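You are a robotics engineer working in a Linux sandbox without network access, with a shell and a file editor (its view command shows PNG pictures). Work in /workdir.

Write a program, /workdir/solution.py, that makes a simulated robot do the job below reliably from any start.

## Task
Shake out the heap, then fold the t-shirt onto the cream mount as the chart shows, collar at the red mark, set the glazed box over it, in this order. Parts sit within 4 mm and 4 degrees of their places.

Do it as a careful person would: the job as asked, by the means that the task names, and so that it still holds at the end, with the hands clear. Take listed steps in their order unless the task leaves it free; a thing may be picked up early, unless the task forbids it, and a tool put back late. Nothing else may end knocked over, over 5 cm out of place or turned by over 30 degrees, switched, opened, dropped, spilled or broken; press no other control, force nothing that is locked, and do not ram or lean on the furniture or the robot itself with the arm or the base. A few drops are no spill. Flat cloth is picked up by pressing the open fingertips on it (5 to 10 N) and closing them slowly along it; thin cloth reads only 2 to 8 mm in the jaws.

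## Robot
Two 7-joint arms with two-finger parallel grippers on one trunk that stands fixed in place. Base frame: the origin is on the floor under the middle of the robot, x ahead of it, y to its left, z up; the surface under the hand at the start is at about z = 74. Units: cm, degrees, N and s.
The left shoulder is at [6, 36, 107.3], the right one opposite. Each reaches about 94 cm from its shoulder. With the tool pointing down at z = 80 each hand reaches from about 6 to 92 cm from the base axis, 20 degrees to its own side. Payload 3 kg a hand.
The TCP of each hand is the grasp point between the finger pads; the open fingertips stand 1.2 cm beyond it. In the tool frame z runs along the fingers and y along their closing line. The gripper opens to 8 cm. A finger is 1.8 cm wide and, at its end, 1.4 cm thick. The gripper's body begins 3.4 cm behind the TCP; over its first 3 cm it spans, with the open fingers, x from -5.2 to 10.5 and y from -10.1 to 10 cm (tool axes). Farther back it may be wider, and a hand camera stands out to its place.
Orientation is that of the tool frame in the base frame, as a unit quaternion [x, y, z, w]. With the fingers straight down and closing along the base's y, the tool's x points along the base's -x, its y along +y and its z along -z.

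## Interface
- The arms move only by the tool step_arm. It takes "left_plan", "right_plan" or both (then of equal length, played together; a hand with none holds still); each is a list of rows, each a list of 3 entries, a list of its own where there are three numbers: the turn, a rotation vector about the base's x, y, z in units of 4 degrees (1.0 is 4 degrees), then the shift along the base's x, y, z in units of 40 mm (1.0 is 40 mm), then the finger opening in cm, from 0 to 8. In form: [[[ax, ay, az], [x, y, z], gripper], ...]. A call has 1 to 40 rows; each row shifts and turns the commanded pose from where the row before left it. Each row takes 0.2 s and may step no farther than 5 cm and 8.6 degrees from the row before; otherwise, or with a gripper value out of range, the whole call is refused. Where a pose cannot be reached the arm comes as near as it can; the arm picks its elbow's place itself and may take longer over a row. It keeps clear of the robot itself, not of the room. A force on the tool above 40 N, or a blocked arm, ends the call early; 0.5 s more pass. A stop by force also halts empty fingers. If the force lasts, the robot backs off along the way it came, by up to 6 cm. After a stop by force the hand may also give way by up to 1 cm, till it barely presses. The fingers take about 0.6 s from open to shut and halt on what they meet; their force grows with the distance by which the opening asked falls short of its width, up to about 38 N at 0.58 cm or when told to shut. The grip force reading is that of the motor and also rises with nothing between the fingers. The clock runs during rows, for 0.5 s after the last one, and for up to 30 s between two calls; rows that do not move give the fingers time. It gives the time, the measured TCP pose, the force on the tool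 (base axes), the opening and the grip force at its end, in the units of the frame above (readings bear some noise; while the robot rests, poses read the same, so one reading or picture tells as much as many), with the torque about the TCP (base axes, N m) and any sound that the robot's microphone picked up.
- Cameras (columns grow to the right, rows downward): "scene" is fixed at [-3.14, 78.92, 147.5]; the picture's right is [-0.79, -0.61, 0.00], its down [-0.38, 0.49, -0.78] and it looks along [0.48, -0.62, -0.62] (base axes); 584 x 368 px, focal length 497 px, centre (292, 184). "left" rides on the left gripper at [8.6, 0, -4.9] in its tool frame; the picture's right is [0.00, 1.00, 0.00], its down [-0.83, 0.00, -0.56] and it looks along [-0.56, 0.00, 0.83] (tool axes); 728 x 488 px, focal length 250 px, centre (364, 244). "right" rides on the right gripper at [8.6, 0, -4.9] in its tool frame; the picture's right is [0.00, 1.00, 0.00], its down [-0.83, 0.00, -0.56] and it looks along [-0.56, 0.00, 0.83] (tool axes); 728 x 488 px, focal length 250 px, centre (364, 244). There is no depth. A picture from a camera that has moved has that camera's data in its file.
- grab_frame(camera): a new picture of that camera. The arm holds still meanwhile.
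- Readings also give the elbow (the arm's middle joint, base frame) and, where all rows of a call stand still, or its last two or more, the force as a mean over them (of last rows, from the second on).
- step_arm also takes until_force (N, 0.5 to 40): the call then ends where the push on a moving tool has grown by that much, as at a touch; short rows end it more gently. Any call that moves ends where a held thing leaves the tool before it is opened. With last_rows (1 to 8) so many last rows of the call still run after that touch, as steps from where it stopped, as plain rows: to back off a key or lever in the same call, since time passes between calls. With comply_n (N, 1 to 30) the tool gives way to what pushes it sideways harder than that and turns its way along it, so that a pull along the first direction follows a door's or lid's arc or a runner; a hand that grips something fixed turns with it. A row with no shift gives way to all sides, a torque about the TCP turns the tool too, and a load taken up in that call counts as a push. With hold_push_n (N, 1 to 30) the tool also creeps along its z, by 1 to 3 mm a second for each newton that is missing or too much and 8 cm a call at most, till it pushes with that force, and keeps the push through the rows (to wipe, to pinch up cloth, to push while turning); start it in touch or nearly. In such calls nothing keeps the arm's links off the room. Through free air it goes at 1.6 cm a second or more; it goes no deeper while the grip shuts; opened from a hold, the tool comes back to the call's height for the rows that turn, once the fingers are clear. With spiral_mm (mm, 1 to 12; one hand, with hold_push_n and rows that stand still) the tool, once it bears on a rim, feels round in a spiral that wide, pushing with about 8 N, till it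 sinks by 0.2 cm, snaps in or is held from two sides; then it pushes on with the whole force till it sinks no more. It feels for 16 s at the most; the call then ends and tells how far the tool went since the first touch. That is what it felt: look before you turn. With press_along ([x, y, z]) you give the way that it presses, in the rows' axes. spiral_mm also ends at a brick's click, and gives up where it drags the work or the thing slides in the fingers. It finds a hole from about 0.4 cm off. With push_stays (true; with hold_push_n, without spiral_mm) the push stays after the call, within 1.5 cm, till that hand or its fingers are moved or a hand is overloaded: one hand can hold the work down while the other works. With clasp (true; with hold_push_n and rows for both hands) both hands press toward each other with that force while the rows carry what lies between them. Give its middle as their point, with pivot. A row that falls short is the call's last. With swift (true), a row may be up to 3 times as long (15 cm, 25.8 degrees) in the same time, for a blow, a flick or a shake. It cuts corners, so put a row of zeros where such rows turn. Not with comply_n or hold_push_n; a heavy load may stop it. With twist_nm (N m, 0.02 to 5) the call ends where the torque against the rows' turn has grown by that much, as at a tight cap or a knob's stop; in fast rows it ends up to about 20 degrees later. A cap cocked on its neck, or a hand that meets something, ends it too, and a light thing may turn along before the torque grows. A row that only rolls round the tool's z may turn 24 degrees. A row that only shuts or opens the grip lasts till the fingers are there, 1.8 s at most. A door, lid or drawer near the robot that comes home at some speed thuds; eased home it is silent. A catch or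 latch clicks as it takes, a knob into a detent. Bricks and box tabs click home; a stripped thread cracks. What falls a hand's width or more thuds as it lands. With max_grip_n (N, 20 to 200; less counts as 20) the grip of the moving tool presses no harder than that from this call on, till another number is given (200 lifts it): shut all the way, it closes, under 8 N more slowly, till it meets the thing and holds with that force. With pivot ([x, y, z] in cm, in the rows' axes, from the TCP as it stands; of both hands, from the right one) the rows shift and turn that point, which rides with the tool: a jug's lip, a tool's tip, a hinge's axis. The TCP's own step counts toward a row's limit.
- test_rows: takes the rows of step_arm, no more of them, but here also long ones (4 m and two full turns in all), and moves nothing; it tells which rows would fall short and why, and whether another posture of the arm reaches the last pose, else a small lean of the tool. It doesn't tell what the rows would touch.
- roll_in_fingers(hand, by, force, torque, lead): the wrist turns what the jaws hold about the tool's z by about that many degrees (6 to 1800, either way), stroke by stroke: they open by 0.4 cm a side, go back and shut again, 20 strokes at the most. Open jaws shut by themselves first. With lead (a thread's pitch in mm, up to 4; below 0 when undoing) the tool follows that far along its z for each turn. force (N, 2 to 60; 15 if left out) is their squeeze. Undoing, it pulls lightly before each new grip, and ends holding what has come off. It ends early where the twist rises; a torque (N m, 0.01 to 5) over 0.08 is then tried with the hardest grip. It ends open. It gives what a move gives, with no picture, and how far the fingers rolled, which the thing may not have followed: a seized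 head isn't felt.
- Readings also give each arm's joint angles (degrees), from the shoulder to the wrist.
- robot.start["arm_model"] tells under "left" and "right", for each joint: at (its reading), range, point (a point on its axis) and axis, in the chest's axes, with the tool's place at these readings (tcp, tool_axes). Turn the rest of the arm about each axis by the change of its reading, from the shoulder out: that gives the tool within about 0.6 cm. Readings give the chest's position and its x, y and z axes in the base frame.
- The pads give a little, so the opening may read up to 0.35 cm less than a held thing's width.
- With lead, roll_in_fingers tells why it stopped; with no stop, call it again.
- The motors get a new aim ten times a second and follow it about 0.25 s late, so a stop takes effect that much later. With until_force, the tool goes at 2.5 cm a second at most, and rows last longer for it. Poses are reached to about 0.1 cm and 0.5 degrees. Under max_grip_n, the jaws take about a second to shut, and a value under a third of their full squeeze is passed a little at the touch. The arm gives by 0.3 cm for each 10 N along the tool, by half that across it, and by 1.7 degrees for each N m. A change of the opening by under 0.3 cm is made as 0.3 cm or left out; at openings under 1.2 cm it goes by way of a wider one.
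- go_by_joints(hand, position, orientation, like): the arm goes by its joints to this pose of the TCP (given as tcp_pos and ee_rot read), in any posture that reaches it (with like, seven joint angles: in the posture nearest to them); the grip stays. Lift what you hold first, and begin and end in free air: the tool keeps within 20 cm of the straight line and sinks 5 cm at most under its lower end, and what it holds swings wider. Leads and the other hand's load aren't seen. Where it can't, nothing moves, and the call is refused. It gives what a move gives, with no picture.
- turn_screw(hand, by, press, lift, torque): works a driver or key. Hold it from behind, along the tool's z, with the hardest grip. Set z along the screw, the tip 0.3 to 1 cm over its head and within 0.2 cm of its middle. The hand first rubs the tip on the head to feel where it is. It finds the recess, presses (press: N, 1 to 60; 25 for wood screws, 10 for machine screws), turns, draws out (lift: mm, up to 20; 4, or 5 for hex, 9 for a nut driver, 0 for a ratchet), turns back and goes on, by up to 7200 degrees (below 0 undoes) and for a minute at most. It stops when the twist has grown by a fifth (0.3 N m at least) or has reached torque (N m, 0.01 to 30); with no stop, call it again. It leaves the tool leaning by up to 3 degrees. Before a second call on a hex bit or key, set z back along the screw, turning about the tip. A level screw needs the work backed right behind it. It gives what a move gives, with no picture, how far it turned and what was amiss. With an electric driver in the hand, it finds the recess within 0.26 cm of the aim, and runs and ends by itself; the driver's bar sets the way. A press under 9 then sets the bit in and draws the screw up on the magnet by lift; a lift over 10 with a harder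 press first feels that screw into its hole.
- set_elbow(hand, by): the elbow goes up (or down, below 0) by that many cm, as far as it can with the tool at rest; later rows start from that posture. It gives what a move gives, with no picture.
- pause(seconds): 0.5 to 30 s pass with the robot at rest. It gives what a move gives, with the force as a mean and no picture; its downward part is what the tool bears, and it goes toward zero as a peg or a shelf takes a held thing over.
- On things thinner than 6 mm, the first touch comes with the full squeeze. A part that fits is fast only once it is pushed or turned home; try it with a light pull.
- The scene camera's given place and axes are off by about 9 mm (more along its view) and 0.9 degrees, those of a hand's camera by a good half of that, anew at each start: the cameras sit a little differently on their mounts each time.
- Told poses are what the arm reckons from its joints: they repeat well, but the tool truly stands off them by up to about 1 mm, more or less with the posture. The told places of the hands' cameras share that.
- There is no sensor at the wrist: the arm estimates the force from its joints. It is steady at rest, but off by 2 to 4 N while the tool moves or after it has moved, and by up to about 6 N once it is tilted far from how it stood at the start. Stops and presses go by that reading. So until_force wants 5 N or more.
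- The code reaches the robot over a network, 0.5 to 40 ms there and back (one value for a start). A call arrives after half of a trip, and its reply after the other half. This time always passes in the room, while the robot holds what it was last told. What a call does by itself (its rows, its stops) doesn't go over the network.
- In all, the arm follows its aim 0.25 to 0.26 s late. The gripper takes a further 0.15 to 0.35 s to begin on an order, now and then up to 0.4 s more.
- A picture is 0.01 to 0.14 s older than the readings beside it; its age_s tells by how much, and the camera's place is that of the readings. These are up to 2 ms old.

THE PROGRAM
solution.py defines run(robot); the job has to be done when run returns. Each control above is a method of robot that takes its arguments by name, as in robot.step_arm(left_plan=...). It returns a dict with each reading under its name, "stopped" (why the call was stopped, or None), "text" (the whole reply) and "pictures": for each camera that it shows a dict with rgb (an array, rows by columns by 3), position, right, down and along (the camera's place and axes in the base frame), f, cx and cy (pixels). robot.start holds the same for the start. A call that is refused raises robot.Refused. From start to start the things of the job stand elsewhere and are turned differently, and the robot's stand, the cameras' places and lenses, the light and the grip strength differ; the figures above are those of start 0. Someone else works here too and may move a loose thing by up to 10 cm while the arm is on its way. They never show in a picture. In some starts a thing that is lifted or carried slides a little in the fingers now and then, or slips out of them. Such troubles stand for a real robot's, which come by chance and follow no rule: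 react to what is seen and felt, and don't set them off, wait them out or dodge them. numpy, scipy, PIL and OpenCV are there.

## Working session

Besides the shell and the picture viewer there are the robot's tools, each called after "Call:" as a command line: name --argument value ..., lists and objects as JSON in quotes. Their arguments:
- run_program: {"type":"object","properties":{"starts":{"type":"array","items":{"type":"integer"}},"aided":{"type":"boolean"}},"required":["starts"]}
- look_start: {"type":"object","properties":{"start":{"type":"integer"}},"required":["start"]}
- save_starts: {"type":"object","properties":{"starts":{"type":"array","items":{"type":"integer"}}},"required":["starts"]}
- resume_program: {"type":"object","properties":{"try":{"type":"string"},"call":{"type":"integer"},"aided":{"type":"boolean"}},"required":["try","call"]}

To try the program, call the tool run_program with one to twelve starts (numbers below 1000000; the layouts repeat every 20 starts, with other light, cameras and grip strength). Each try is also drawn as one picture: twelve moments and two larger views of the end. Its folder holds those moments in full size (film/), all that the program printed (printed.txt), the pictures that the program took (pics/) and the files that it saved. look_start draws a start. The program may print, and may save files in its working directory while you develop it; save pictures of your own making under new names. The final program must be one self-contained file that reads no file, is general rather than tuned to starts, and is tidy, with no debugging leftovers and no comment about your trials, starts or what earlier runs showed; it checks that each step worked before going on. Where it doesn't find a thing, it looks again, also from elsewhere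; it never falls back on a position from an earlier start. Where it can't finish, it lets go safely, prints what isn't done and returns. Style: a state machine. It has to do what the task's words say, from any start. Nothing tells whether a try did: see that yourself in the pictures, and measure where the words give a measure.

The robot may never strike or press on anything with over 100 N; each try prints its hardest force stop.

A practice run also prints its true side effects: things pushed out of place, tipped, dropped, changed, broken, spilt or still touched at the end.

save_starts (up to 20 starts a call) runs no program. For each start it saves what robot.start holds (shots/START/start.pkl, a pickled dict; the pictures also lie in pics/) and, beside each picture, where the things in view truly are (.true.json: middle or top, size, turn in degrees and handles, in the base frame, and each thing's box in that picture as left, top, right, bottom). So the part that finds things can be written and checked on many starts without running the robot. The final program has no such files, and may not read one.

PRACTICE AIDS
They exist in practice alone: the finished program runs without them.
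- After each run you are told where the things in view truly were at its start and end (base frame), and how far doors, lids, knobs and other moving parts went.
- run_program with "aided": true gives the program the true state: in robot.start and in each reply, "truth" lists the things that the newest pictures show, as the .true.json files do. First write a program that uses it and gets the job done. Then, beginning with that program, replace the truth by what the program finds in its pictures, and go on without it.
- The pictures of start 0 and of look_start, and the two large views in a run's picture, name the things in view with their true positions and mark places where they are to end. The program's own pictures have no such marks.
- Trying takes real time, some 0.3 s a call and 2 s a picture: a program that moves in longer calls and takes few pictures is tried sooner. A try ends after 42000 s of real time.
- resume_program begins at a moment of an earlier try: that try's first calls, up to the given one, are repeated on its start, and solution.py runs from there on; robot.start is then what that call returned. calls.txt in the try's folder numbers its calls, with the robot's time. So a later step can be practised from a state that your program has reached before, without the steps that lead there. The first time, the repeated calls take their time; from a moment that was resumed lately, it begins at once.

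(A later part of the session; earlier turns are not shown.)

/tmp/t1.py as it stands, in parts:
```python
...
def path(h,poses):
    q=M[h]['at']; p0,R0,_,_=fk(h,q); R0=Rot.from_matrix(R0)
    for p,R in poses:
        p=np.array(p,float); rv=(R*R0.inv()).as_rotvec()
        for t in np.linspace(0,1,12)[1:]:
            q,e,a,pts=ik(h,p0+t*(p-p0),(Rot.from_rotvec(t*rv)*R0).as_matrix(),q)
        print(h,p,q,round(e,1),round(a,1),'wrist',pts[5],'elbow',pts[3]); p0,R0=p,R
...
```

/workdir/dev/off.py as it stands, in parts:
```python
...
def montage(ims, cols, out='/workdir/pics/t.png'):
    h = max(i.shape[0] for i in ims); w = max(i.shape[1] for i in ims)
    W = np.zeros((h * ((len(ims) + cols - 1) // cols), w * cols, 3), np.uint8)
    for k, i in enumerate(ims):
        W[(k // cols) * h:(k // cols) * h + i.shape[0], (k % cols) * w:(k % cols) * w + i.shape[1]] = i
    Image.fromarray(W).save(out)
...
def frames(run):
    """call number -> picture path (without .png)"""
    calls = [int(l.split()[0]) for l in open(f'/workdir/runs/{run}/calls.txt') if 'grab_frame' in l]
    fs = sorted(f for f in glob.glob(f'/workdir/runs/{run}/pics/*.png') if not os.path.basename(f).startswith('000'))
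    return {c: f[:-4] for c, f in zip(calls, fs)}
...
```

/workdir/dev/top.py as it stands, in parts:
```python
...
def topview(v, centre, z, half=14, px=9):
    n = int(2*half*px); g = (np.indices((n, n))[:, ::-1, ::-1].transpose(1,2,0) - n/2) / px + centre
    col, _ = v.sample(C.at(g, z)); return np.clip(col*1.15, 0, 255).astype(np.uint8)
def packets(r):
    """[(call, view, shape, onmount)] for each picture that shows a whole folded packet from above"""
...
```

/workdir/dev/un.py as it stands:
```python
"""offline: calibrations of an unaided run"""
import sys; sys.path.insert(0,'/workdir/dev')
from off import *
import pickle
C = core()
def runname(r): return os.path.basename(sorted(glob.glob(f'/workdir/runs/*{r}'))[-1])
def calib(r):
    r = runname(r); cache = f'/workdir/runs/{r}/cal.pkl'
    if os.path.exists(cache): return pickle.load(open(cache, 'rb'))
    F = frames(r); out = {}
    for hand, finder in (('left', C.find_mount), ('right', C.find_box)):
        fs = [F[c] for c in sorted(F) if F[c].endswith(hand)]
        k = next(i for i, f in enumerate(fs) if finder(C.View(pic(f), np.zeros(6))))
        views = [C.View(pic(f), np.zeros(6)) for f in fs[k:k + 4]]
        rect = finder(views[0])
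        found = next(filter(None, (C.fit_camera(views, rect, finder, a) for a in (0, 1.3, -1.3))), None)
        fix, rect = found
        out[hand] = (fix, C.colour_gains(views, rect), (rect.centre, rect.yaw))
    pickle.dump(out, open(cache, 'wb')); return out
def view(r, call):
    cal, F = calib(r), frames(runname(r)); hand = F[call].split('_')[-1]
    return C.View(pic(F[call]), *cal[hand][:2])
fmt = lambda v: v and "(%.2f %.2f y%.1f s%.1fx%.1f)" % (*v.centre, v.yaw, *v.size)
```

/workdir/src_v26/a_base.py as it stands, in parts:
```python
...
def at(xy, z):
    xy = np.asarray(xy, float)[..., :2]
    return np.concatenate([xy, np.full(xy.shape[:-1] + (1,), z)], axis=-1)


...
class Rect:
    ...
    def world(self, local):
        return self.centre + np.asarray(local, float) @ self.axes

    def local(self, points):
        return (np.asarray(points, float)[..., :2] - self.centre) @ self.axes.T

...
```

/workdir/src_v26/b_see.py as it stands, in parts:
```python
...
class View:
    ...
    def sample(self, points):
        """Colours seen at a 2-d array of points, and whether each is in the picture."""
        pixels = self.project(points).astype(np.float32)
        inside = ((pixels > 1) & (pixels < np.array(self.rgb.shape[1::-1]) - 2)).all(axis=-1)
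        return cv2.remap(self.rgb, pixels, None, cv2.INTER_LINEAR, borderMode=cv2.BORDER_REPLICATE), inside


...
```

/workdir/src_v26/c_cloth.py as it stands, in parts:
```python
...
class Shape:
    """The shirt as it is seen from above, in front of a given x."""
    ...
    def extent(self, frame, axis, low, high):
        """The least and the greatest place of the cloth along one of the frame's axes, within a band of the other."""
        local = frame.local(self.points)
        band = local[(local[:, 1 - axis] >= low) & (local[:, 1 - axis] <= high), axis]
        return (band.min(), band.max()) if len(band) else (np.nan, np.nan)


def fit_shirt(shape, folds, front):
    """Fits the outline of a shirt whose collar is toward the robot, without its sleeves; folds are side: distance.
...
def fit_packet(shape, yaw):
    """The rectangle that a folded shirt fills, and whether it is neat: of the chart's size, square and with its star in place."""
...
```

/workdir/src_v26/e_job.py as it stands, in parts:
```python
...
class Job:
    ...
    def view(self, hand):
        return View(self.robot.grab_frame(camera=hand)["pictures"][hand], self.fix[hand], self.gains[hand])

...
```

Call:
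run_program --starts '[1020,1021,1022,1023,1024,1025,1027,1033,1035,1036,1038,1039]' --aided false

```text
start 1020: the program ran to its end; ended at 474 s after 224 calls; force stops 0; side effects: none; picture: runs/026_start1020/film.png
truly, at the start (base frame, cm): baby t-shirt middle [45.0, 25.0, 77.1], its own corners (two of the hem, then the upper outer ends) [[41.8, 22.7, 74.1], [40.0, 29.7, 74.1], [41.1, 31.1, 74.1], [51.4, 20.1, 74.1]], the middle of its top edge [45.3, 29.2, 77.8], 21% lying open; glazed box middle [49.3, -11.6, 77.5], turned -11.0 degrees; cream mount middle [44.0, 58.5, 75.0], turned -90.0 degrees; box frame back middle [44.0, 58.5, 74.4], turned -90.0 degrees; folding chart middle [68.3, 25.2, 87.3], turned -90.0 degrees
truly, at the end (base frame, cm): baby t-shirt middle [44.0, 58.3, 76.7], its own corners (two of the hem, then the upper outer ends) [[49.4, 60.8, 75.9], [48.9, 54.0, 76.6], [46.5, 62.4, 77.7], [46.5, 54.5, 76.4]], the middle of its top edge [52.8, 59.7, 75.7], 28% lying open; glazed box middle [43.8, 58.7, 78.4], turned -90.0 degrees; cream mount middle [43.9, 58.5, 75.0], turned -90.0 degrees; box frame back middle [43.9, 58.4, 74.4], turned -90.0 degrees; folding chart middle [68.3, 25.2, 87.3], turned -90.0 degrees; card tray middle [69.6, 70.5, 76.7], turned 88.0 degrees
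fold_top: the hands can't get at the cloth
Done: the folded shirt lies on the mount, under the box.

start 1021: the program ran to its end; ended at 421 s after 197 calls; force stops 0; side effects: none; picture: runs/026_start1021/film.png
truly, at the start (base frame, cm): baby t-shirt middle [44.9, 26.0, 77.2], its own corners (two of the hem, then the upper outer ends) [[49.8, 29.3, 74.2], [45.7, 28.4, 74.2], [36.9, 31.5, 74.5], [48.1, 17.3, 74.1]], the middle of its top edge [36.6, 21.5, 75.0], 24% lying open; glazed box middle [43.1, -3.3, 77.5], turned -22.0 degrees; cream mount middle [44.0, 58.5, 75.0], turned -90.0 degrees; box frame back middle [44.0, 58.5, 74.4], turned -90.0 degrees; folding chart middle [72.2, 22.3, 87.3], turned -93.0 degrees; card tray middle [71.7, 63.0, 76.7], turned 82.0 degrees
truly, at the end (base frame, cm): baby t-shirt middle [44.2, 58.4, 76.8], its own corners (two of the hem, then the upper outer ends) [[49.8, 61.7, 76.4], [49.6, 55.7, 76.9], [46.7, 61.0, 77.2], [47.2, 53.4, 76.1]], the middle of its top edge [53.3, 57.2, 75.7], 27% lying open; glazed box middle [44.0, 58.7, 78.4], turned -90.0 degrees; cream mount middle [44.0, 58.6, 75.0], turned -90.0 degrees; box frame back middle [44.0, 58.5, 74.4], turned -90.0 degrees; card tray middle [71.7, 63.0, 76.7], turned 82.0 degrees; folding chart middle [72.2, 22.3, 87.3], turned -93.0 degrees
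park_box: the box is no longer where it was seen
Done: the folded shirt lies on the mount, under the box.

start 1022: the program ran to its end; ended at 393 s after 186 calls; force stops 0; side effects: none; picture: runs/026_start1022/film.png
truly, at the start (base frame, cm): baby t-shirt middle [49.9, 31.0, 77.2], its own corners (two of the hem, then the upper outer ends) [[54.8, 34.2, 74.2], [50.7, 33.4, 74.2], [41.9, 36.4, 74.5], [53.1, 22.3, 74.1]], the middle of its top edge [41.6, 26.4, 75.0], 24% lying open; glazed box middle [42.8, -3.2, 77.5], turned -12.0 degrees; folding chart middle [73.3, 26.8, 87.3], turned -89.0 degrees; cream mount middle [49.0, 63.5, 75.0], turned -90.0 degrees; box frame back middle [49.0, 63.5, 74.4], turned -90.0 degrees
truly, at the end (base frame, cm): baby t-shirt middle [49.1, 63.3, 76.8], its own corners (two of the hem, then the upper outer ends) [[55.0, 66.2, 76.4], [54.2, 61.8, 76.1], [52.2, 66.1, 76.7], [50.6, 61.0, 77.2]], the middle of its top edge [58.5, 63.4, 75.8], 27% lying open; glazed box middle [49.0, 63.7, 78.4], turned -90.0 degrees; cream mount middle [49.0, 63.5, 75.0], turned -90.0 degrees; box frame back middle [49.0, 63.5, 74.4], turned -90.0 degrees; card tray middle [76.8, 66.5, 76.7], turned 89.0 degrees; folding chart middle [73.3, 26.8, 87.3], turned -89.0 degrees
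Done: the folded shirt lies on the mount, under the box.

start 1023: the program ran to its end; ended at 548 s after 253 calls; force stops 0; side effects: none; picture: runs/026_start1023/film.png
truly, at the start (base frame, cm): baby t-shirt middle [45.0, 25.0, 77.1], its own corners (two of the hem, then the upper outer ends) [[41.8, 22.7, 74.1], [40.0, 29.7, 74.1], [41.1, 31.1, 74.1], [51.4, 20.1, 74.1]], the middle of its top edge [45.3, 29.2, 77.8], 21% lying open; glazed box middle [43.7, 0.5, 77.5], turned -110.0 degrees; cream mount middle [44.0, 58.5, 75.0], turned -90.0 degrees; box frame back middle [44.0, 58.5, 74.4], turned -90.0 degrees; folding chart middle [71.1, 21.0, 87.3], turned -91.0 degrees; card tray middle [70.3, 62.4, 76.7], turned 85.0 degrees
truly, at the end (base frame, cm): baby t-shirt middle [44.0, 58.5, 76.8], its own corners (two of the hem, then the upper outer ends) [[49.4, 62.4, 76.4], [49.0, 57.8, 76.2], [48.1, 58.3, 76.0], [46.1, 53.5, 77.0]], the middle of its top edge [52.9, 59.0, 75.7], 26% lying open; glazed box middle [43.8, 58.6, 78.4], turned -90.0 degrees; cream mount middle [43.8, 58.5, 75.0], turned -90.0 degrees; box frame back middle [43.8, 58.4, 74.4], turned -90.0 degrees; card tray middle [70.3, 62.4, 76.7], turned 85.0 degrees; folding chart middle [71.1, 21.0, 87.3], turned -91.0 degrees
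set_box: the box is no longer where it was seen
Done: the folded shirt lies on the mount, under the box.

start 1024: the program ran to its end; ended at 424 s after 195 calls; force stops 0; side effects: none; picture: runs/026_start1024/film.png
truly, at the start (base frame, cm): baby t-shirt middle [45.0, 25.0, 77.1], its own corners (two of the hem, then the upper outer ends) [[41.8, 22.7, 74.1], [40.0, 29.7, 74.1], [41.1, 31.1, 74.1], [51.4, 20.1, 74.1]], the middle of its top edge [45.3, 29.2, 77.8], 21% lying open; glazed box middle [43.8, -4.2, 77.5], turned 78.0 degrees; cream mount middle [44.0, 58.5, 75.0], turned -90.0 degrees; box frame back middle [44.0, 58.5, 74.4], turned -90.0 degrees
truly, at the end (base frame, cm): baby t-shirt middle [44.1, 58.5, 76.8], its own corners (two of the hem, then the upper outer ends) [[49.0, 60.9, 76.4], [49.0, 57.0, 76.1], [48.9, 59.8, 76.6], [47.1, 53.9, 77.6]], the middle of its top edge [53.3, 58.2, 75.7], 27% lying open; glazed box middle [44.0, 58.6, 78.4], turned 90.0 degrees; cream mount middle [43.9, 58.5, 75.0], turned -90.0 degrees; box frame back middle [43.9, 58.5, 74.4], turned -90.0 degrees; card tray middle [70.2, 64.9, 76.7], turned 91.0 degrees; folding chart middle [71.5, 23.9, 87.3], turned -87.0 degrees
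Done: the folded shirt lies on the mount, under the box.

start 1025: the program ran to its end; ended at 571 s after 245 calls; force stops 0; side effects: none; picture: runs/026_start1025/film.png
truly, at the start (base frame, cm): baby t-shirt middle [44.9, 26.0, 77.2], its own corners (two of the hem, then the upper outer ends) [[49.8, 29.3, 74.2], [45.7, 28.4, 74.2], [36.9, 31.5, 74.5], [48.1, 17.3, 74.1]], the middle of its top edge [36.6, 21.5, 75.0], 24% lying open; glazed box middle [43.0, -12.3, 77.5], turned 70.0 degrees; folding chart middle [71.6, 24.3, 87.3], turned -86.0 degrees; cream mount middle [44.0, 58.5, 75.0], turned -90.0 degrees; box frame back middle [44.0, 58.5, 74.4], turned -90.0 degrees
truly, at the end (base frame, cm): baby t-shirt middle [44.3, 58.5, 76.7], its own corners (two of the hem, then the upper outer ends) [[50.4, 61.6, 76.3], [49.3, 56.8, 76.3], [46.9, 62.0, 76.9], [47.8, 54.1, 76.5]], the middle of its top edge [53.1, 57.2, 75.7], 28% lying open; glazed box middle [44.0, 58.7, 78.4], turned 90.0 degrees; cream mount middle [43.9, 58.5, 75.0], turned -90.0 degrees; box frame back middle [43.9, 58.5, 74.4], turned -90.0 degrees; card tray middle [70.7, 69.5, 76.7], turned 91.0 degrees; folding chart middle [71.6, 24.3, 87.3], turned -86.0 degrees
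Done: the folded shirt lies on the mount, under the box.

start 1027: the program ran to its end; ended at 535 s after 255 calls; force stops 0; side effects: none; picture: runs/026_start1027/film.png
truly, at the start (base frame, cm): baby t-shirt middle [44.9, 26.0, 77.2], its own corners (two of the hem, then the upper outer ends) [[49.8, 29.3, 74.2], [45.7, 28.4, 74.2], [36.9, 31.5, 74.5], [48.1, 17.3, 74.1]], the middle of its top edge [36.6, 21.5, 75.0], 24% lying open; glazed box middle [42.6, -12.0, 77.5], turned 176.0 degrees; folding chart middle [66.0, 23.2, 87.3], turned -90.0 degrees; cream mount middle [44.0, 58.5, 75.0], turned -90.0 degrees; box frame back middle [44.0, 58.5, 74.4], turned -90.0 degrees
truly, at the end (base frame, cm): baby t-shirt middle [43.6, 59.1, 76.6], its own corners (two of the hem, then the upper outer ends) [[49.5, 62.9, 76.3], [49.7, 55.4, 76.1], [47.0, 61.7, 77.1], [44.9, 66.4, 76.1]], the middle of its top edge [53.3, 59.1, 75.7], 30% lying open; glazed box middle [43.9, 58.6, 78.4], turned 90.0 degrees; cream mount middle [43.9, 58.6, 75.0], turned -90.0 degrees; box frame back middle [43.9, 58.6, 74.4], turned -90.0 degrees; folding chart middle [66.0, 23.2, 87.3], turned -90.0 degrees; card tray middle [73.1, 64.6, 76.7], turned 88.0 degrees
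park_box: the box is no longer where it was seen
set_box: stopped in row 30 (left hand): the held thing left the tool; the commanded pose is now the measured one
Done: the folded shirt lies on the mount, under the box.

start 1033: the program ran to its end; ended at 380 s after 186 calls; force stops 0; side effects: none; picture: runs/026_start1033/film.png
truly, at the start (base frame, cm): baby t-shirt middle [54.9, 26.0, 77.2], its own corners (two of the hem, then the upper outer ends) [[59.8, 29.2, 74.2], [55.7, 28.4, 74.2], [46.9, 31.4, 74.5], [58.1, 17.3, 74.1]], the middle of its top edge [46.6, 21.4, 75.0], 24% lying open; glazed box middle [53.2, -1.1, 77.5], turned 67.0 degrees; cream mount middle [54.0, 58.5, 75.0], turned -90.0 degrees; box frame back middle [54.0, 58.5, 74.4], turned -90.0 degrees; folding chart middle [81.9, 22.3, 87.3], turned -86.0 degrees
truly, at the end (base frame, cm): baby t-shirt middle [53.8, 58.5, 76.8], its own corners (two of the hem, then the upper outer ends) [[59.8, 62.3, 76.3], [60.0, 57.3, 76.8], [55.2, 59.0, 76.5], [57.7, 55.1, 76.9]], the middle of its top edge [62.4, 57.7, 75.7], 28% lying open; glazed box middle [54.0, 58.5, 78.4], turned 90.0 degrees; cream mount middle [53.9, 58.5, 75.0], turned -90.0 degrees; box frame back middle [53.9, 58.5, 74.4], turned -90.0 degrees; card tray middle [81.8, 59.4, 76.7], turned 89.0 degrees; folding chart middle [81.9, 22.3, 87.3], turned -86.0 degrees
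fetch_box: the box is no longer where it was seen
Done: the folded shirt lies on the mount, under the box.

start 1035: the program ran to its end; ended at 664 s after 291 calls; force stops 0; side effects: none; picture: runs/026_start1035/film.png
truly, at the start (base frame, cm): baby t-shirt middle [44.9, 25.0, 77.1], its own corners (two of the hem, then the upper outer ends) [[41.8, 22.7, 74.1], [40.0, 29.7, 74.1], [41.0, 31.2, 74.1], [51.4, 20.1, 74.1]], the middle of its top edge [45.3, 29.3, 77.8], 21% lying open; glazed box middle [46.9, -6.5, 77.5], turned -98.0 degrees; cream mount middle [44.0, 58.5, 75.0], turned -90.0 degrees; box frame back middle [44.0, 58.5, 74.4], turned -90.0 degrees; folding chart middle [73.5, 25.0, 87.3], turned -90.0 degrees
truly, at the end (base frame, cm): baby t-shirt middle [44.7, 58.6, 76.8], its own corners (two of the hem, then the upper outer ends) [[50.0, 58.6, 77.0], [49.2, 54.9, 76.2], [45.9, 63.2, 77.9], [47.1, 62.7, 76.9]], the middle of its top edge [54.0, 57.6, 75.7], 29% lying open; glazed box middle [44.1, 58.7, 78.4], turned -91.0 degrees; cream mount middle [44.2, 58.6, 75.0], turned -90.0 degrees; box frame back middle [44.3, 58.6, 74.4], turned -90.0 degrees; card tray middle [71.0, 69.0, 76.7], turned 91.0 degrees; folding chart middle [73.5, 25.0, 87.3], turned -90.0 degrees
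park_box: the box is no longer where it was seen
spread: stopped in row 4 (left hand): the held thing left the tool; the commanded pose is now the measured one
set_box: stopped in row 34 (left hand): the held thing left the tool; the commanded pose is now the measured one
Done: the folded shirt lies on the mount, under the box.

start 1036: the program ran to its end; ended at 476 s after 217 calls; force stops 0; side effects: none; picture: runs/026_start1036/film.png
truly, at the start (base frame, cm): baby t-shirt middle [44.9, 36.0, 77.2], its own corners (two of the hem, then the upper outer ends) [[49.8, 39.3, 74.2], [45.7, 38.4, 74.2], [36.9, 41.5, 74.5], [48.1, 27.3, 74.1]], the middle of its top edge [36.6, 31.5, 75.0], 24% lying open; glazed box middle [47.3, 9.8, 77.5], turned 95.0 degrees; cream mount middle [44.0, 68.5, 75.0], turned -90.0 degrees; box frame back middle [44.0, 68.5, 74.4], turned -90.0 degrees; folding chart middle [73.1, 35.3, 87.3], turned -89.0 degrees
truly, at the end (base frame, cm): baby t-shirt middle [44.0, 68.2, 76.7], its own corners (two of the hem, then the upper outer ends) [[49.7, 69.7, 76.5], [49.3, 65.6, 76.2], [45.0, 62.4, 76.4], [46.9, 64.6, 77.4]], the middle of its top edge [53.3, 69.2, 75.8], 29% lying open; glazed box middle [44.0, 68.7, 78.4], turned 90.0 degrees; cream mount middle [44.0, 68.5, 75.0], turned -90.0 degrees; box frame back middle [44.0, 68.5, 74.4], turned -90.0 degrees; card tray middle [71.4, 72.7, 76.7], turned 97.0 degrees; folding chart middle [73.1, 35.3, 87.3], turned -89.0 degrees
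shake_out: the cloth is not between the fingers
carry_shirt: not all layers of the folded shirt are between the fingers
Done: the folded shirt lies on the mount, under the box.

start 1038: the program ran to its end; ended at 450 s after 211 calls; force stops 0; side effects: none; picture: runs/026_start1038/film.png
truly, at the start (base frame, cm): baby t-shirt middle [50.1, 29.0, 77.2], its own corners (two of the hem, then the upper outer ends) [[45.2, 25.8, 74.2], [49.3, 26.6, 74.2], [58.1, 23.6, 74.5], [46.9, 37.8, 74.1]], the middle of its top edge [58.4, 33.6, 75.0], 24% lying open; glazed box middle [49.0, -3.8, 77.5], turned 32.0 degrees; cream mount middle [49.0, 63.5, 75.0], turned -90.0 degrees; box frame back middle [49.0, 63.5, 74.4], turned -90.0 degrees
truly, at the end (base frame, cm): baby t-shirt middle [49.1, 64.0, 76.8], its own corners (two of the hem, then the upper outer ends) [[54.6, 66.7, 76.4], [54.9, 60.8, 76.4], [51.2, 68.9, 77.9], [49.3, 69.5, 76.6]], the middle of its top edge [58.3, 64.0, 76.0], 28% lying open; glazed box middle [48.9, 63.6, 78.4], turned -89.0 degrees; cream mount middle [49.0, 63.5, 75.0], turned -90.0 degrees; box frame back middle [49.1, 63.5, 74.4], turned -90.0 degrees; card tray middle [76.3, 68.6, 76.7], turned 88.0 degrees; folding chart middle [76.6, 31.1, 87.3], turned -89.0 degrees
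Done: the folded shirt lies on the mount, under the box.

start 1039: the program ran to its end; ended at 483 s after 249 calls; force stops 1, the hardest at 56 N; side effects: none; picture: runs/026_start1039/film.png
truly, at the start (base frame, cm): baby t-shirt middle [50.0, 25.0, 77.1], its own corners (two of the hem, then the upper outer ends) [[46.8, 22.7, 74.1], [45.0, 29.7, 74.1], [46.1, 31.1, 74.1], [56.4, 20.1, 74.1]], the middle of its top edge [50.3, 29.2, 77.8], 21% lying open; glazed box middle [48.9, -5.0, 77.5], turned -125.0 degrees; folding chart middle [77.4, 26.0, 87.3], turned -88.0 degrees; cream mount middle [49.0, 58.5, 75.0], turned -90.0 degrees; box frame back middle [49.0, 58.5, 74.4], turned -90.0 degrees
truly, at the end (base frame, cm): baby t-shirt middle [48.9, 58.5, 76.7], its own corners (two of the hem, then the upper outer ends) [[56.0, 60.2, 76.5], [55.1, 54.3, 76.2], [51.1, 62.8, 77.0], [51.7, 56.0, 76.0]], the middle of its top edge [57.8, 59.4, 75.8], 29% lying open; glazed box middle [48.8, 58.6, 78.4], turned 89.0 degrees; cream mount middle [48.9, 58.5, 75.0], turned -90.0 degrees; box frame back middle [48.9, 58.5, 74.4], turned -90.0 degrees; card tray middle [75.1, 64.7, 76.7], turned 95.0 degrees; folding chart middle [77.4, 26.0, 87.3], turned -88.0 degrees
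set_box: the box is no longer where it was seen
reset_box: row 1 steps farther than a row can; nothing moved
Done: the folded shirt lies on the mount, under the box.
```

```bash
cd /workdir; python3 dev/top.py 1020 1021 1022 1023 1024 1025 1027 1033 1035 1036 1038 1039
```

```text
(no output)
```

View /workdir/pics/t.png

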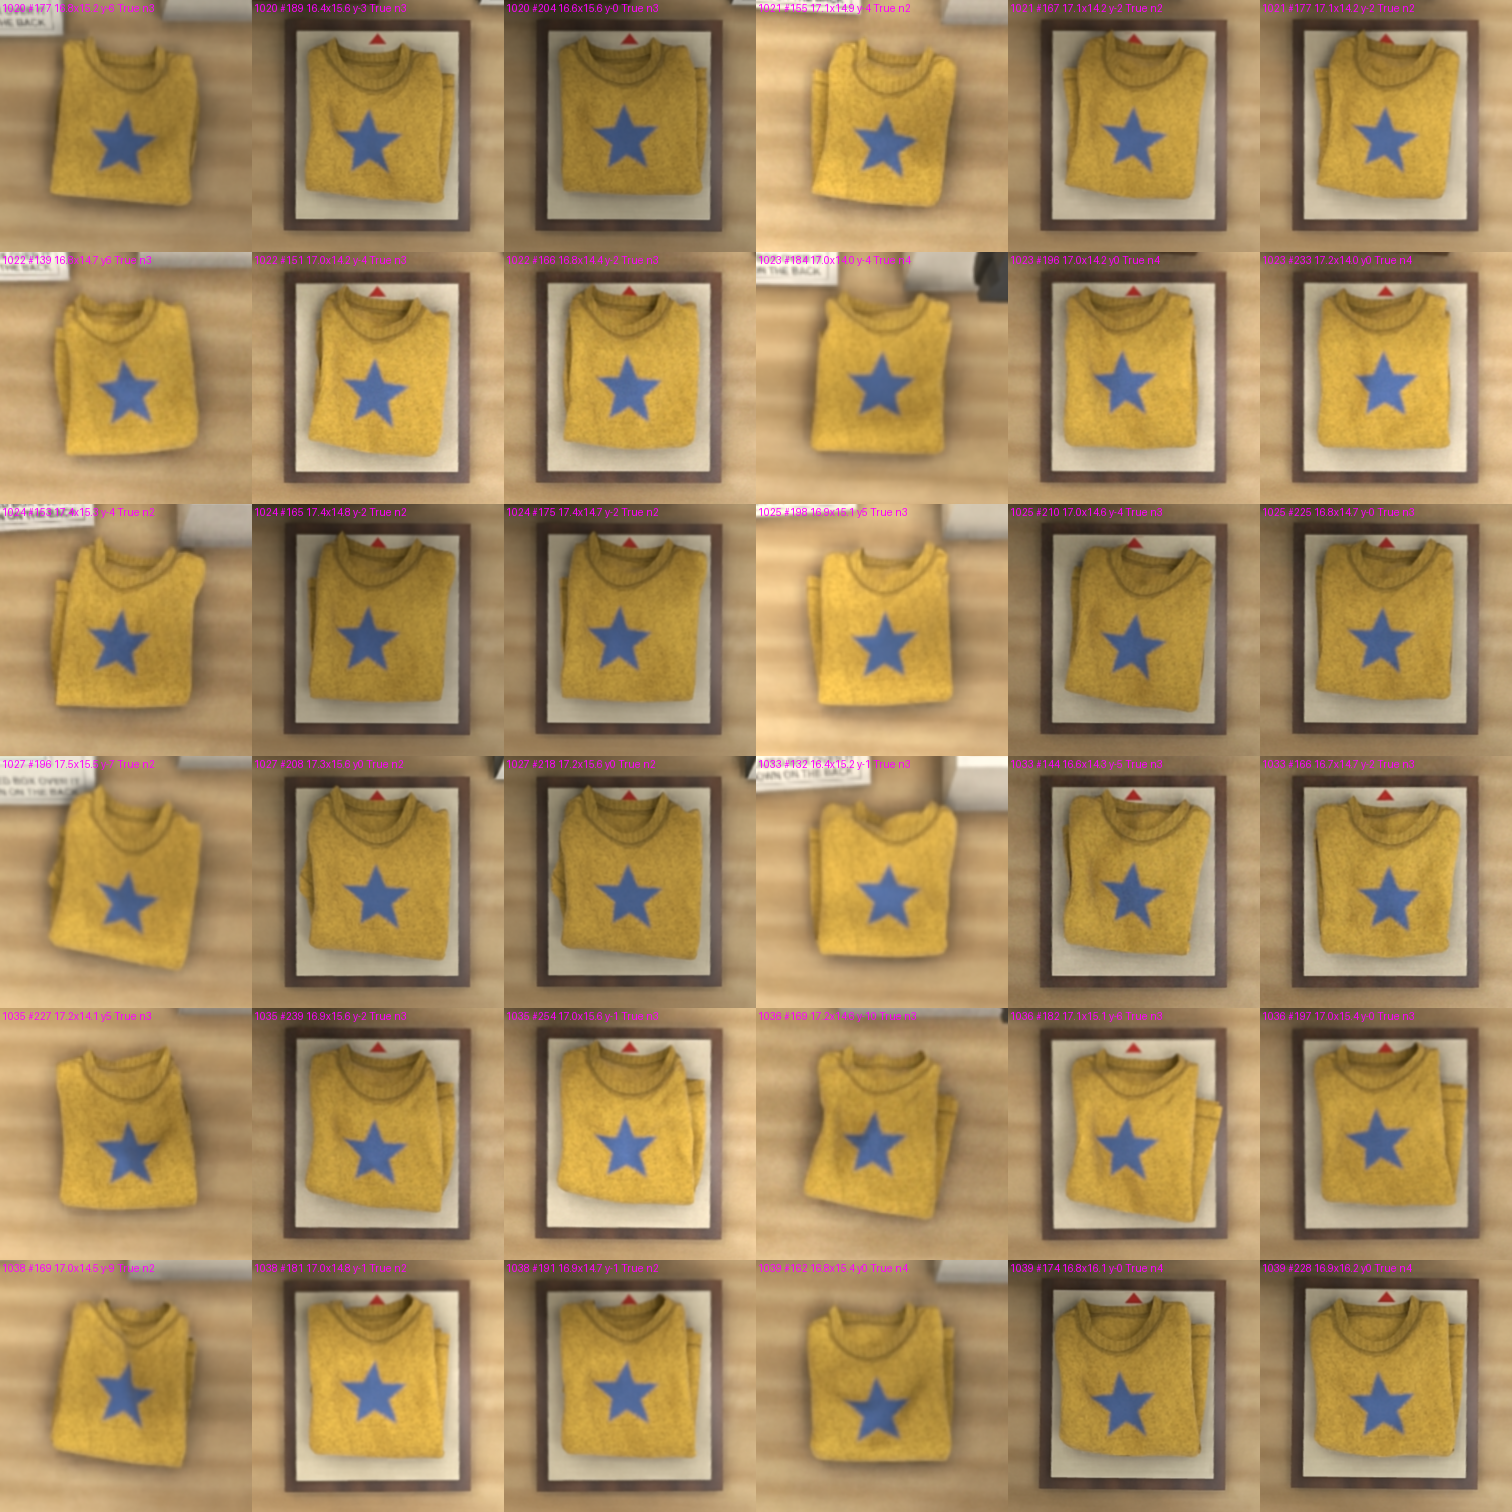

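```bash
cd /workdir; cat > /tmp/f.py <<'EOF'
import sys; sys.path.insert(0,'/workdir/dev')
from top import *
obs={'1006':0,'1007':.9,'1008':-.4,'1009':0,'1010':-.1,'1011':0,'1012':-.4,'1014':-1.4,'1017':1.3,'1020':.3,'1021':-1.5,'1022':-1.5,'1023':0,'1024':-1.5,'1025':-1.5,'1027':0,'1033':-1.2,'1035':.3,'1036':None,'1038':.6,'1039':1.0}
ims=[]
for r in obs:
    P=packets(r); m=calib(r)['left'][2][0]; F=frames(runname(r))
    on=[p for p in P if p[3]][0][0]
    cs=[c for c in sorted(F) if 40<c<on and view(r,c).position[2]>108]
    for c in cs[::-1]:
        v=view(r,c); s=C.Shape(v,C.TABLE+0.4,m[0]+20)
        if s.area>400 and s.star<2: break
    first=[p for p in P if p[0]>c]
    fr,short,mis=C.fit_shirt(s,{1:7.1,-1:7.1},m[0]-21)
    E=np.array([s.extent(fr,1,a,b) for a,b in ((1,5),(8,12),(14,19),(21,25),(27-short,30-short))])
    print(r,c,'y%.0f sh%.1f'%(fr.yaw,short),'mid',E.mean(1).round(1),'w',np.ptp(E,axis=1).round(1),'pred %.1f'%(E[0].mean()-E[-1].mean()-(0.65 if int(r)>=1020 else 0)),'obs',obs[r],'pkyaw %.0f'%C.fit_packet(first[1][2],0)[0].yaw)
    a=topview(v,fr.world((17,0)),s.z,half=20,px=5.5)[:,45:-45]; b=topview(first[1][1],first[1][2].centre,first[1][2].z,half=11,px=5.9)
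    im=Image.fromarray(np.vstack([a[:,:129],b[:,:129]])); ImageDraw.Draw(im).text((2,2),f'{r} {obs[r]}',fill=(255,0,255)); ims.append(np.array(im))
montage(ims,11)
EOF
python3 /tmp/f.py
```

```text
1006 138 y176 sh-0.1 mid [-0.1  0.  -0.   0.   0. ] w [14.8 14.7 14.5 14.6 14.6] pred -0.1 obs 0 pkyaw -2
1007 115 y181 sh0.9 mid [ 0.   0.1 -0.1  0.  -0.1] w [13.4 13.8 14.  13.7 14. ] pred 0.1 obs 0.9 pkyaw -5
1008 204 y179 sh-0.6 mid [-0.   0.   0.   0.1 -0.1] w [15.  15.2 15.1 14.9 14.6] pred 0.0 obs -0.4 pkyaw 3
1009 186 y180 sh-0.3 mid [ 0.   0.1 -0.   0.   0. ] w [13.8 14.2 14.4 14.4 14.4] pred -0.0 obs 0 pkyaw 0
1010 131 y180 sh-0.6 mid [ 0.  -0.   0.   0.2  0.3] w [13.8 14.  14.4 14.8 14.8] pred -0.2 obs -0.1 pkyaw 3
1011 251 y185 sh-0.5 mid [ 0.  -0.1  0.  -0.   0. ] w [13.9 14.5 14.7 15.  15.6] pred -0.0 obs 0 pkyaw 8
1012 142 y183 sh-0.7 mid [-0.3 -0.1  0.1  0.3  0.3] w [14.6 15.4 15.5 15.3 14.9] pred -0.6 obs -0.4 pkyaw 4
1014 167 y179 sh0.3 mid [-0.2  0.   0.1  0.1  0. ] w [14.7 14.4 14.2 14.2 14.2] pred -0.2 obs -1.4 pkyaw -4
1017 151 y183 sh-0.0 mid [-0.2 -0.1  0.  -0.  -0.2] w [15.8 15.6 15.1 15.2 15.3] pred 0.0 obs 1.3 pkyaw 0
1020 152 y178 sh0.2 mid [ 0.1  0.1  0.   0.1 -0. ] w [15.5 15.4 14.9 14.9 14.8] pred -0.5 obs 0.3 pkyaw -6
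1021 130 y179 sh-0.1 mid [ 0.1 -0.1  0.  -0.1  0. ] w [14.4 14.  14.1 14.2 14.2] pred -0.6 obs -1.5 pkyaw -4
1022 114 y187 sh0.2 mid [-0.3 -0.   0.1  0.1  0.2] w [14.4 14.6 14.5 14.3 14.2] pred -1.1 obs -1.5 pkyaw 6
1023 159 y180 sh-0.5 mid [0.  0.1 0.  0.2 0.1] w [14.4 14.8 14.6 14.4 14.2] pred -0.7 obs 0 pkyaw -5
1024 128 y178 sh-0.4 mid [-0.2 -0.1  0.   0.2  0.3] w [14.  14.9 14.7 14.9 14.4] pred -1.1 obs -1.5 pkyaw -3
1025 173 y182 sh-0.3 mid [-0.4 -0.1  0.1  0.2  0.1] w [14.5 14.6 14.8 14.8 14.8] pred -1.2 obs -1.5 pkyaw 5
1027 171 y177 sh0.8 mid [-0.3  0.1  0.3  0.  -0.2] w [15.2 15.4 15.2 15.3 15.1] pred -0.7 obs 0 pkyaw -7
1033 107 y184 sh-0.5 mid [-0.1 -0.1  0.1  0.  -0.1] w [14.3 14.5 14.5 14.6 15. ] pred -0.6 obs -1.2 pkyaw -1
1035 202 y182 sh-0.2 mid [ 0.  -0.1 -0.1  0.1 -0.1] w [13.6 14.3 14.7 14.7 14.2] pred -0.5 obs 0.3 pkyaw 5
1036 130 y173 sh-0.2 mid [-0.   0.1  0.1 -0.1 -0.2] w [14.3 14.7 14.7 14.1 13.7] pred -0.5 obs None pkyaw -8
1038 144 y176 sh-0.2 mid [ 0.1  0.   0.  -0.  -0.1] w [15.1 15.1 14.8 14.7 14.5] pred -0.4 obs 0.6 pkyaw -9
1039 137 y182 sh-0.4 mid [-0.1 -0.   0.1  0.1  0. ] w [14.6 15.4 15.2 15.  15.3] pred -0.7 obs 1.0 pkyaw 0
```

View /workdir/pics/t.png

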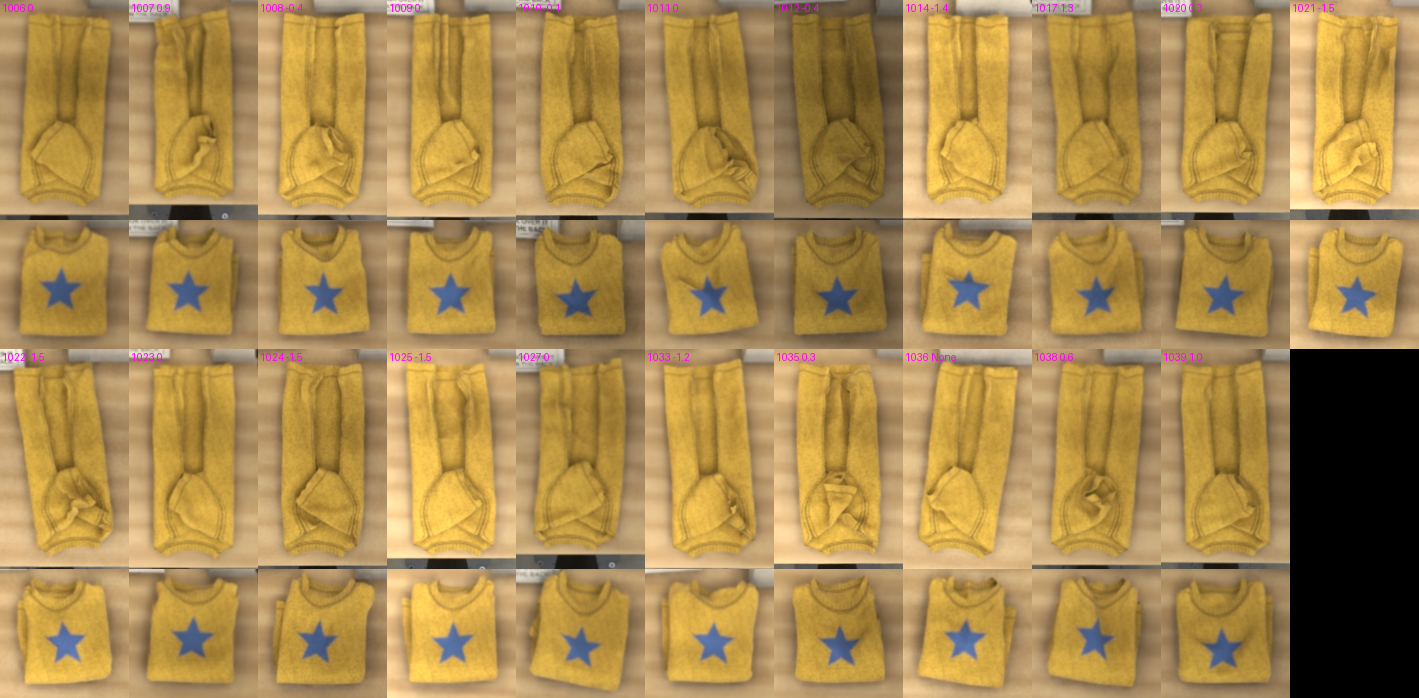

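```bash
cd /workdir; cat > /tmp/g.py <<'EOF'
import sys; sys.path.insert(0,'/workdir/dev')
from top import *
obs={'1006':0,'1007':.9,'1008':-.4,'1009':0,'1010':-.1,'1011':0,'1012':-.4,'1014':-1.4,'1017':1.3,'1020':.3,'1021':-1.5,'1022':-1.5,'1023':0,'1024':-1.5,'1025':-1.5,'1027':0,'1033':-1.2,'1035':.3,'1036':None,'1038':.6,'1039':1.0}
ims=[]
for r in obs:
    P=packets(r); m=calib(r)['left'][2][0]; F=frames(runname(r))
    on=[p for p in P if p[3]][0][0]
    cs=[c for c in sorted(F) if 40<c<on and view(r,c).position[2]>108]
    for c in cs[::-1]:
        v=view(r,c); s=C.Shape(v,C.TABLE+0.4,m[0]+20)
        if s.area>400 and s.star<2: break
    first=[p for p in P if p[0]>c]
    fr,short,mis=C.fit_shirt(s,{1:7.1,-1:7.1},m[0]-21)
    line=''
    for k in (0,1):
        p=first[k][2]; v1=fr.local(p.points)[:,0].max()
        E=np.array([p.extent(fr,1,v1-b,v1-a) for a,b in ((1.5,3),(10,12),(14.3,15.3))])
        line+=' | crease v%.1f mid %s w %s star %.1f'%(v1,E.mean(1).round(1),np.ptp(E,axis=1).round(1),fr.local(p.star_centre)[1])
    print(r,'obs',obs[r],line)
    n=int(24*6); g=(np.indices((n,n)).transpose(1,2,0)-n/2)/6+[v1-9,0]
    col,_=first[0][1].sample(C.at(fr.world(g),C.TABLE+1.5)); im=Image.fromarray(np.clip(col*1.15,0,255).astype(np.uint8)).resize((216,216)); d=ImageDraw.Draw(im)
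    for u in (-7.3,0,7.3): d.line([(108+9*u,0),(108+9*u,216)],fill=(255,0,0))
    d.text((2,2),f'{r} {obs[r]}',fill=(255,0,255)); ims.append(np.array(im))
montage(ims,7)
EOF
python3 /tmp/g.py
```

```text
1006 obs 0  | crease v17.8 mid [ 0.2 -0.2  0.1] w [14.5 14.4 13.8] star -0.5 | crease v17.7 mid [ 0.2 -0.3 -0.1] w [14.5 14.3 13.8] star -0.6
1007 obs 0.9  | crease v19.4 mid [ 0.4  0.3 -0.2] w [13.8 13.8 13. ] star -0.5 | crease v18.1 mid [-0.7  0.3  0.1] w [14.4 14.2 13.2] star -0.9
1008 obs -0.4  | crease v19.3 mid [ 0.5 -0.2 -0.3] w [15.  14.4 13.2] star 0.3 | crease v19.3 mid [ 0.4 -0.1 -0.3] w [15.2 14.6 13.2] star 0.3
1009 obs 0  | crease v18.6 mid [ 0.1 -0.1 -0.1] w [14.6 14.4 14. ] star -0.1 | crease v18.4 mid [ 0.1 -0.1 -0.2] w [14.6 14.4 13.8] star -0.1
1010 obs -0.1  | crease v15.4 mid [ 0.5 -0.1 -0.3] w [14.6 14.8 14.4] star -0.4 | crease v15.4 mid [ 0.5  0.  -0.1] w [14.6 15.  14.4] star -0.4
1011 obs 0  | crease v19.3 mid [ 0.2 -0.3 -0.4] w [14.9 14.5 13.9] star -0.4 | crease v19.2 mid [ 0.1 -0.4 -0.5] w [15.1 14.8 14.1] star -0.2
1012 obs -0.4  | crease v18.7 mid [ 0.1 -0.  -0.1] w [15.7 14.8 14.4] star -0.1 | crease v18.7 mid [ 0.2 -0.   0. ] w [15.5 14.9 14.6] star -0.1
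1014 obs -1.4  | crease v18.5 mid [-1.3 -1.   0.2] w [14.2 15.2 13.8] star -0.6 | crease v18.5 mid [-1.3 -1.   0.2] w [14.2 15.2 13.8] star -0.7
1017 obs 1.3  | crease v20.0 mid [0.6 1.1 0.1] w [15.3 15.4 13.8] star 0.8 | crease v20.1 mid [0.6 1.1 0.1] w [15.3 15.4 13.8] star 0.8
1020 obs 0.3  | crease v19.1 mid [0.4 0.8 0.7] w [15.3 15.6 14.2] star 0.4 | crease v19.1 mid [0.4 0.8 0.7] w [15.3 15.7 14.2] star 0.4
1021 obs -1.5  | crease v18.7 mid [-0.7 -0.4 -0.3] w [14.2 15.6 15.6] star -0.0 | crease v18.9 mid [-0.7 -0.4 -0.3] w [14.2 15.6 15.6] star -0.0
1022 obs -1.5  | crease v20.6 mid [-0.3 -0.2  0.1] w [14.7 15.1 14.2] star -0.0 | crease v20.7 mid [-0.3 -0.2  0. ] w [14.7 15.1 14.5] star -0.1
1023 obs 0  | crease v17.8 mid [0.1 0.5 1.2] w [14.4 14.2 13.2] star 0.4 | crease v17.8 mid [-0.1  0.5  1.2] w [14.4 14.2 13.2] star 0.4
1024 obs -1.5  | crease v17.3 mid [ 0.  -0.2  1.5] w [15.  15.2 14.2] star -0.6 | crease v17.4 mid [ 0.  -0.1  1.4] w [15.  15.2 14.4] star -0.6
1025 obs -1.5  | crease v17.4 mid [-0.1 -0.7  0.2] w [14.8 15.4 13.8] star -0.1 | crease v17.4 mid [-0.1 -0.5  0.2] w [14.8 15.4 13.8] star -0.0
1027 obs 0  | crease v19.6 mid [-0.3  0.1  0.4] w [15.1 16.  15.4] star 0.3 | crease v19.7 mid [-0.2  0.2  0.5] w [15.2 16.2 15.2] star 0.4
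1033 obs -1.2  | crease v16.6 mid [-0.9 -0.3 -0. ] w [14.4 15.8 15.6] star 0.1 | crease v16.4 mid [-0.9 -0.2  0.2] w [14.4 16.  16. ] star 0.2
1035 obs 0.3  | crease v20.9 mid [1.1 1.  0.4] w [14.9 14.  13.4] star 1.3 | crease v21.0 mid [1.2 0.9 0.4] w [15.  14.2 13.4] star 1.3
1036 obs None  | crease v22.2 mid [ 0.3  0.7 -0.5] w [14.5 14.7 12.4] star 0.3 | crease v22.2 mid [ 0.4  0.8 -0.4] w [14.6 14.7 12.6] star 0.3
1038 obs 0.6  | crease v20.8 mid [0.6 0.6 0.5] w [14.7 14.1 12.9] star 0.4 | crease v20.5 mid [0.3 0.8 0.8] w [14.9 14.5 12.7] star 0.5
1039 obs 1.0  | crease v19.5 mid [0.5 0.8 0.7] w [15.4 15.9 15.8] star 0.3 | crease v19.6 mid [0.4 0.7 0.6] w [15.3 16.  15.6] star 0.3
```

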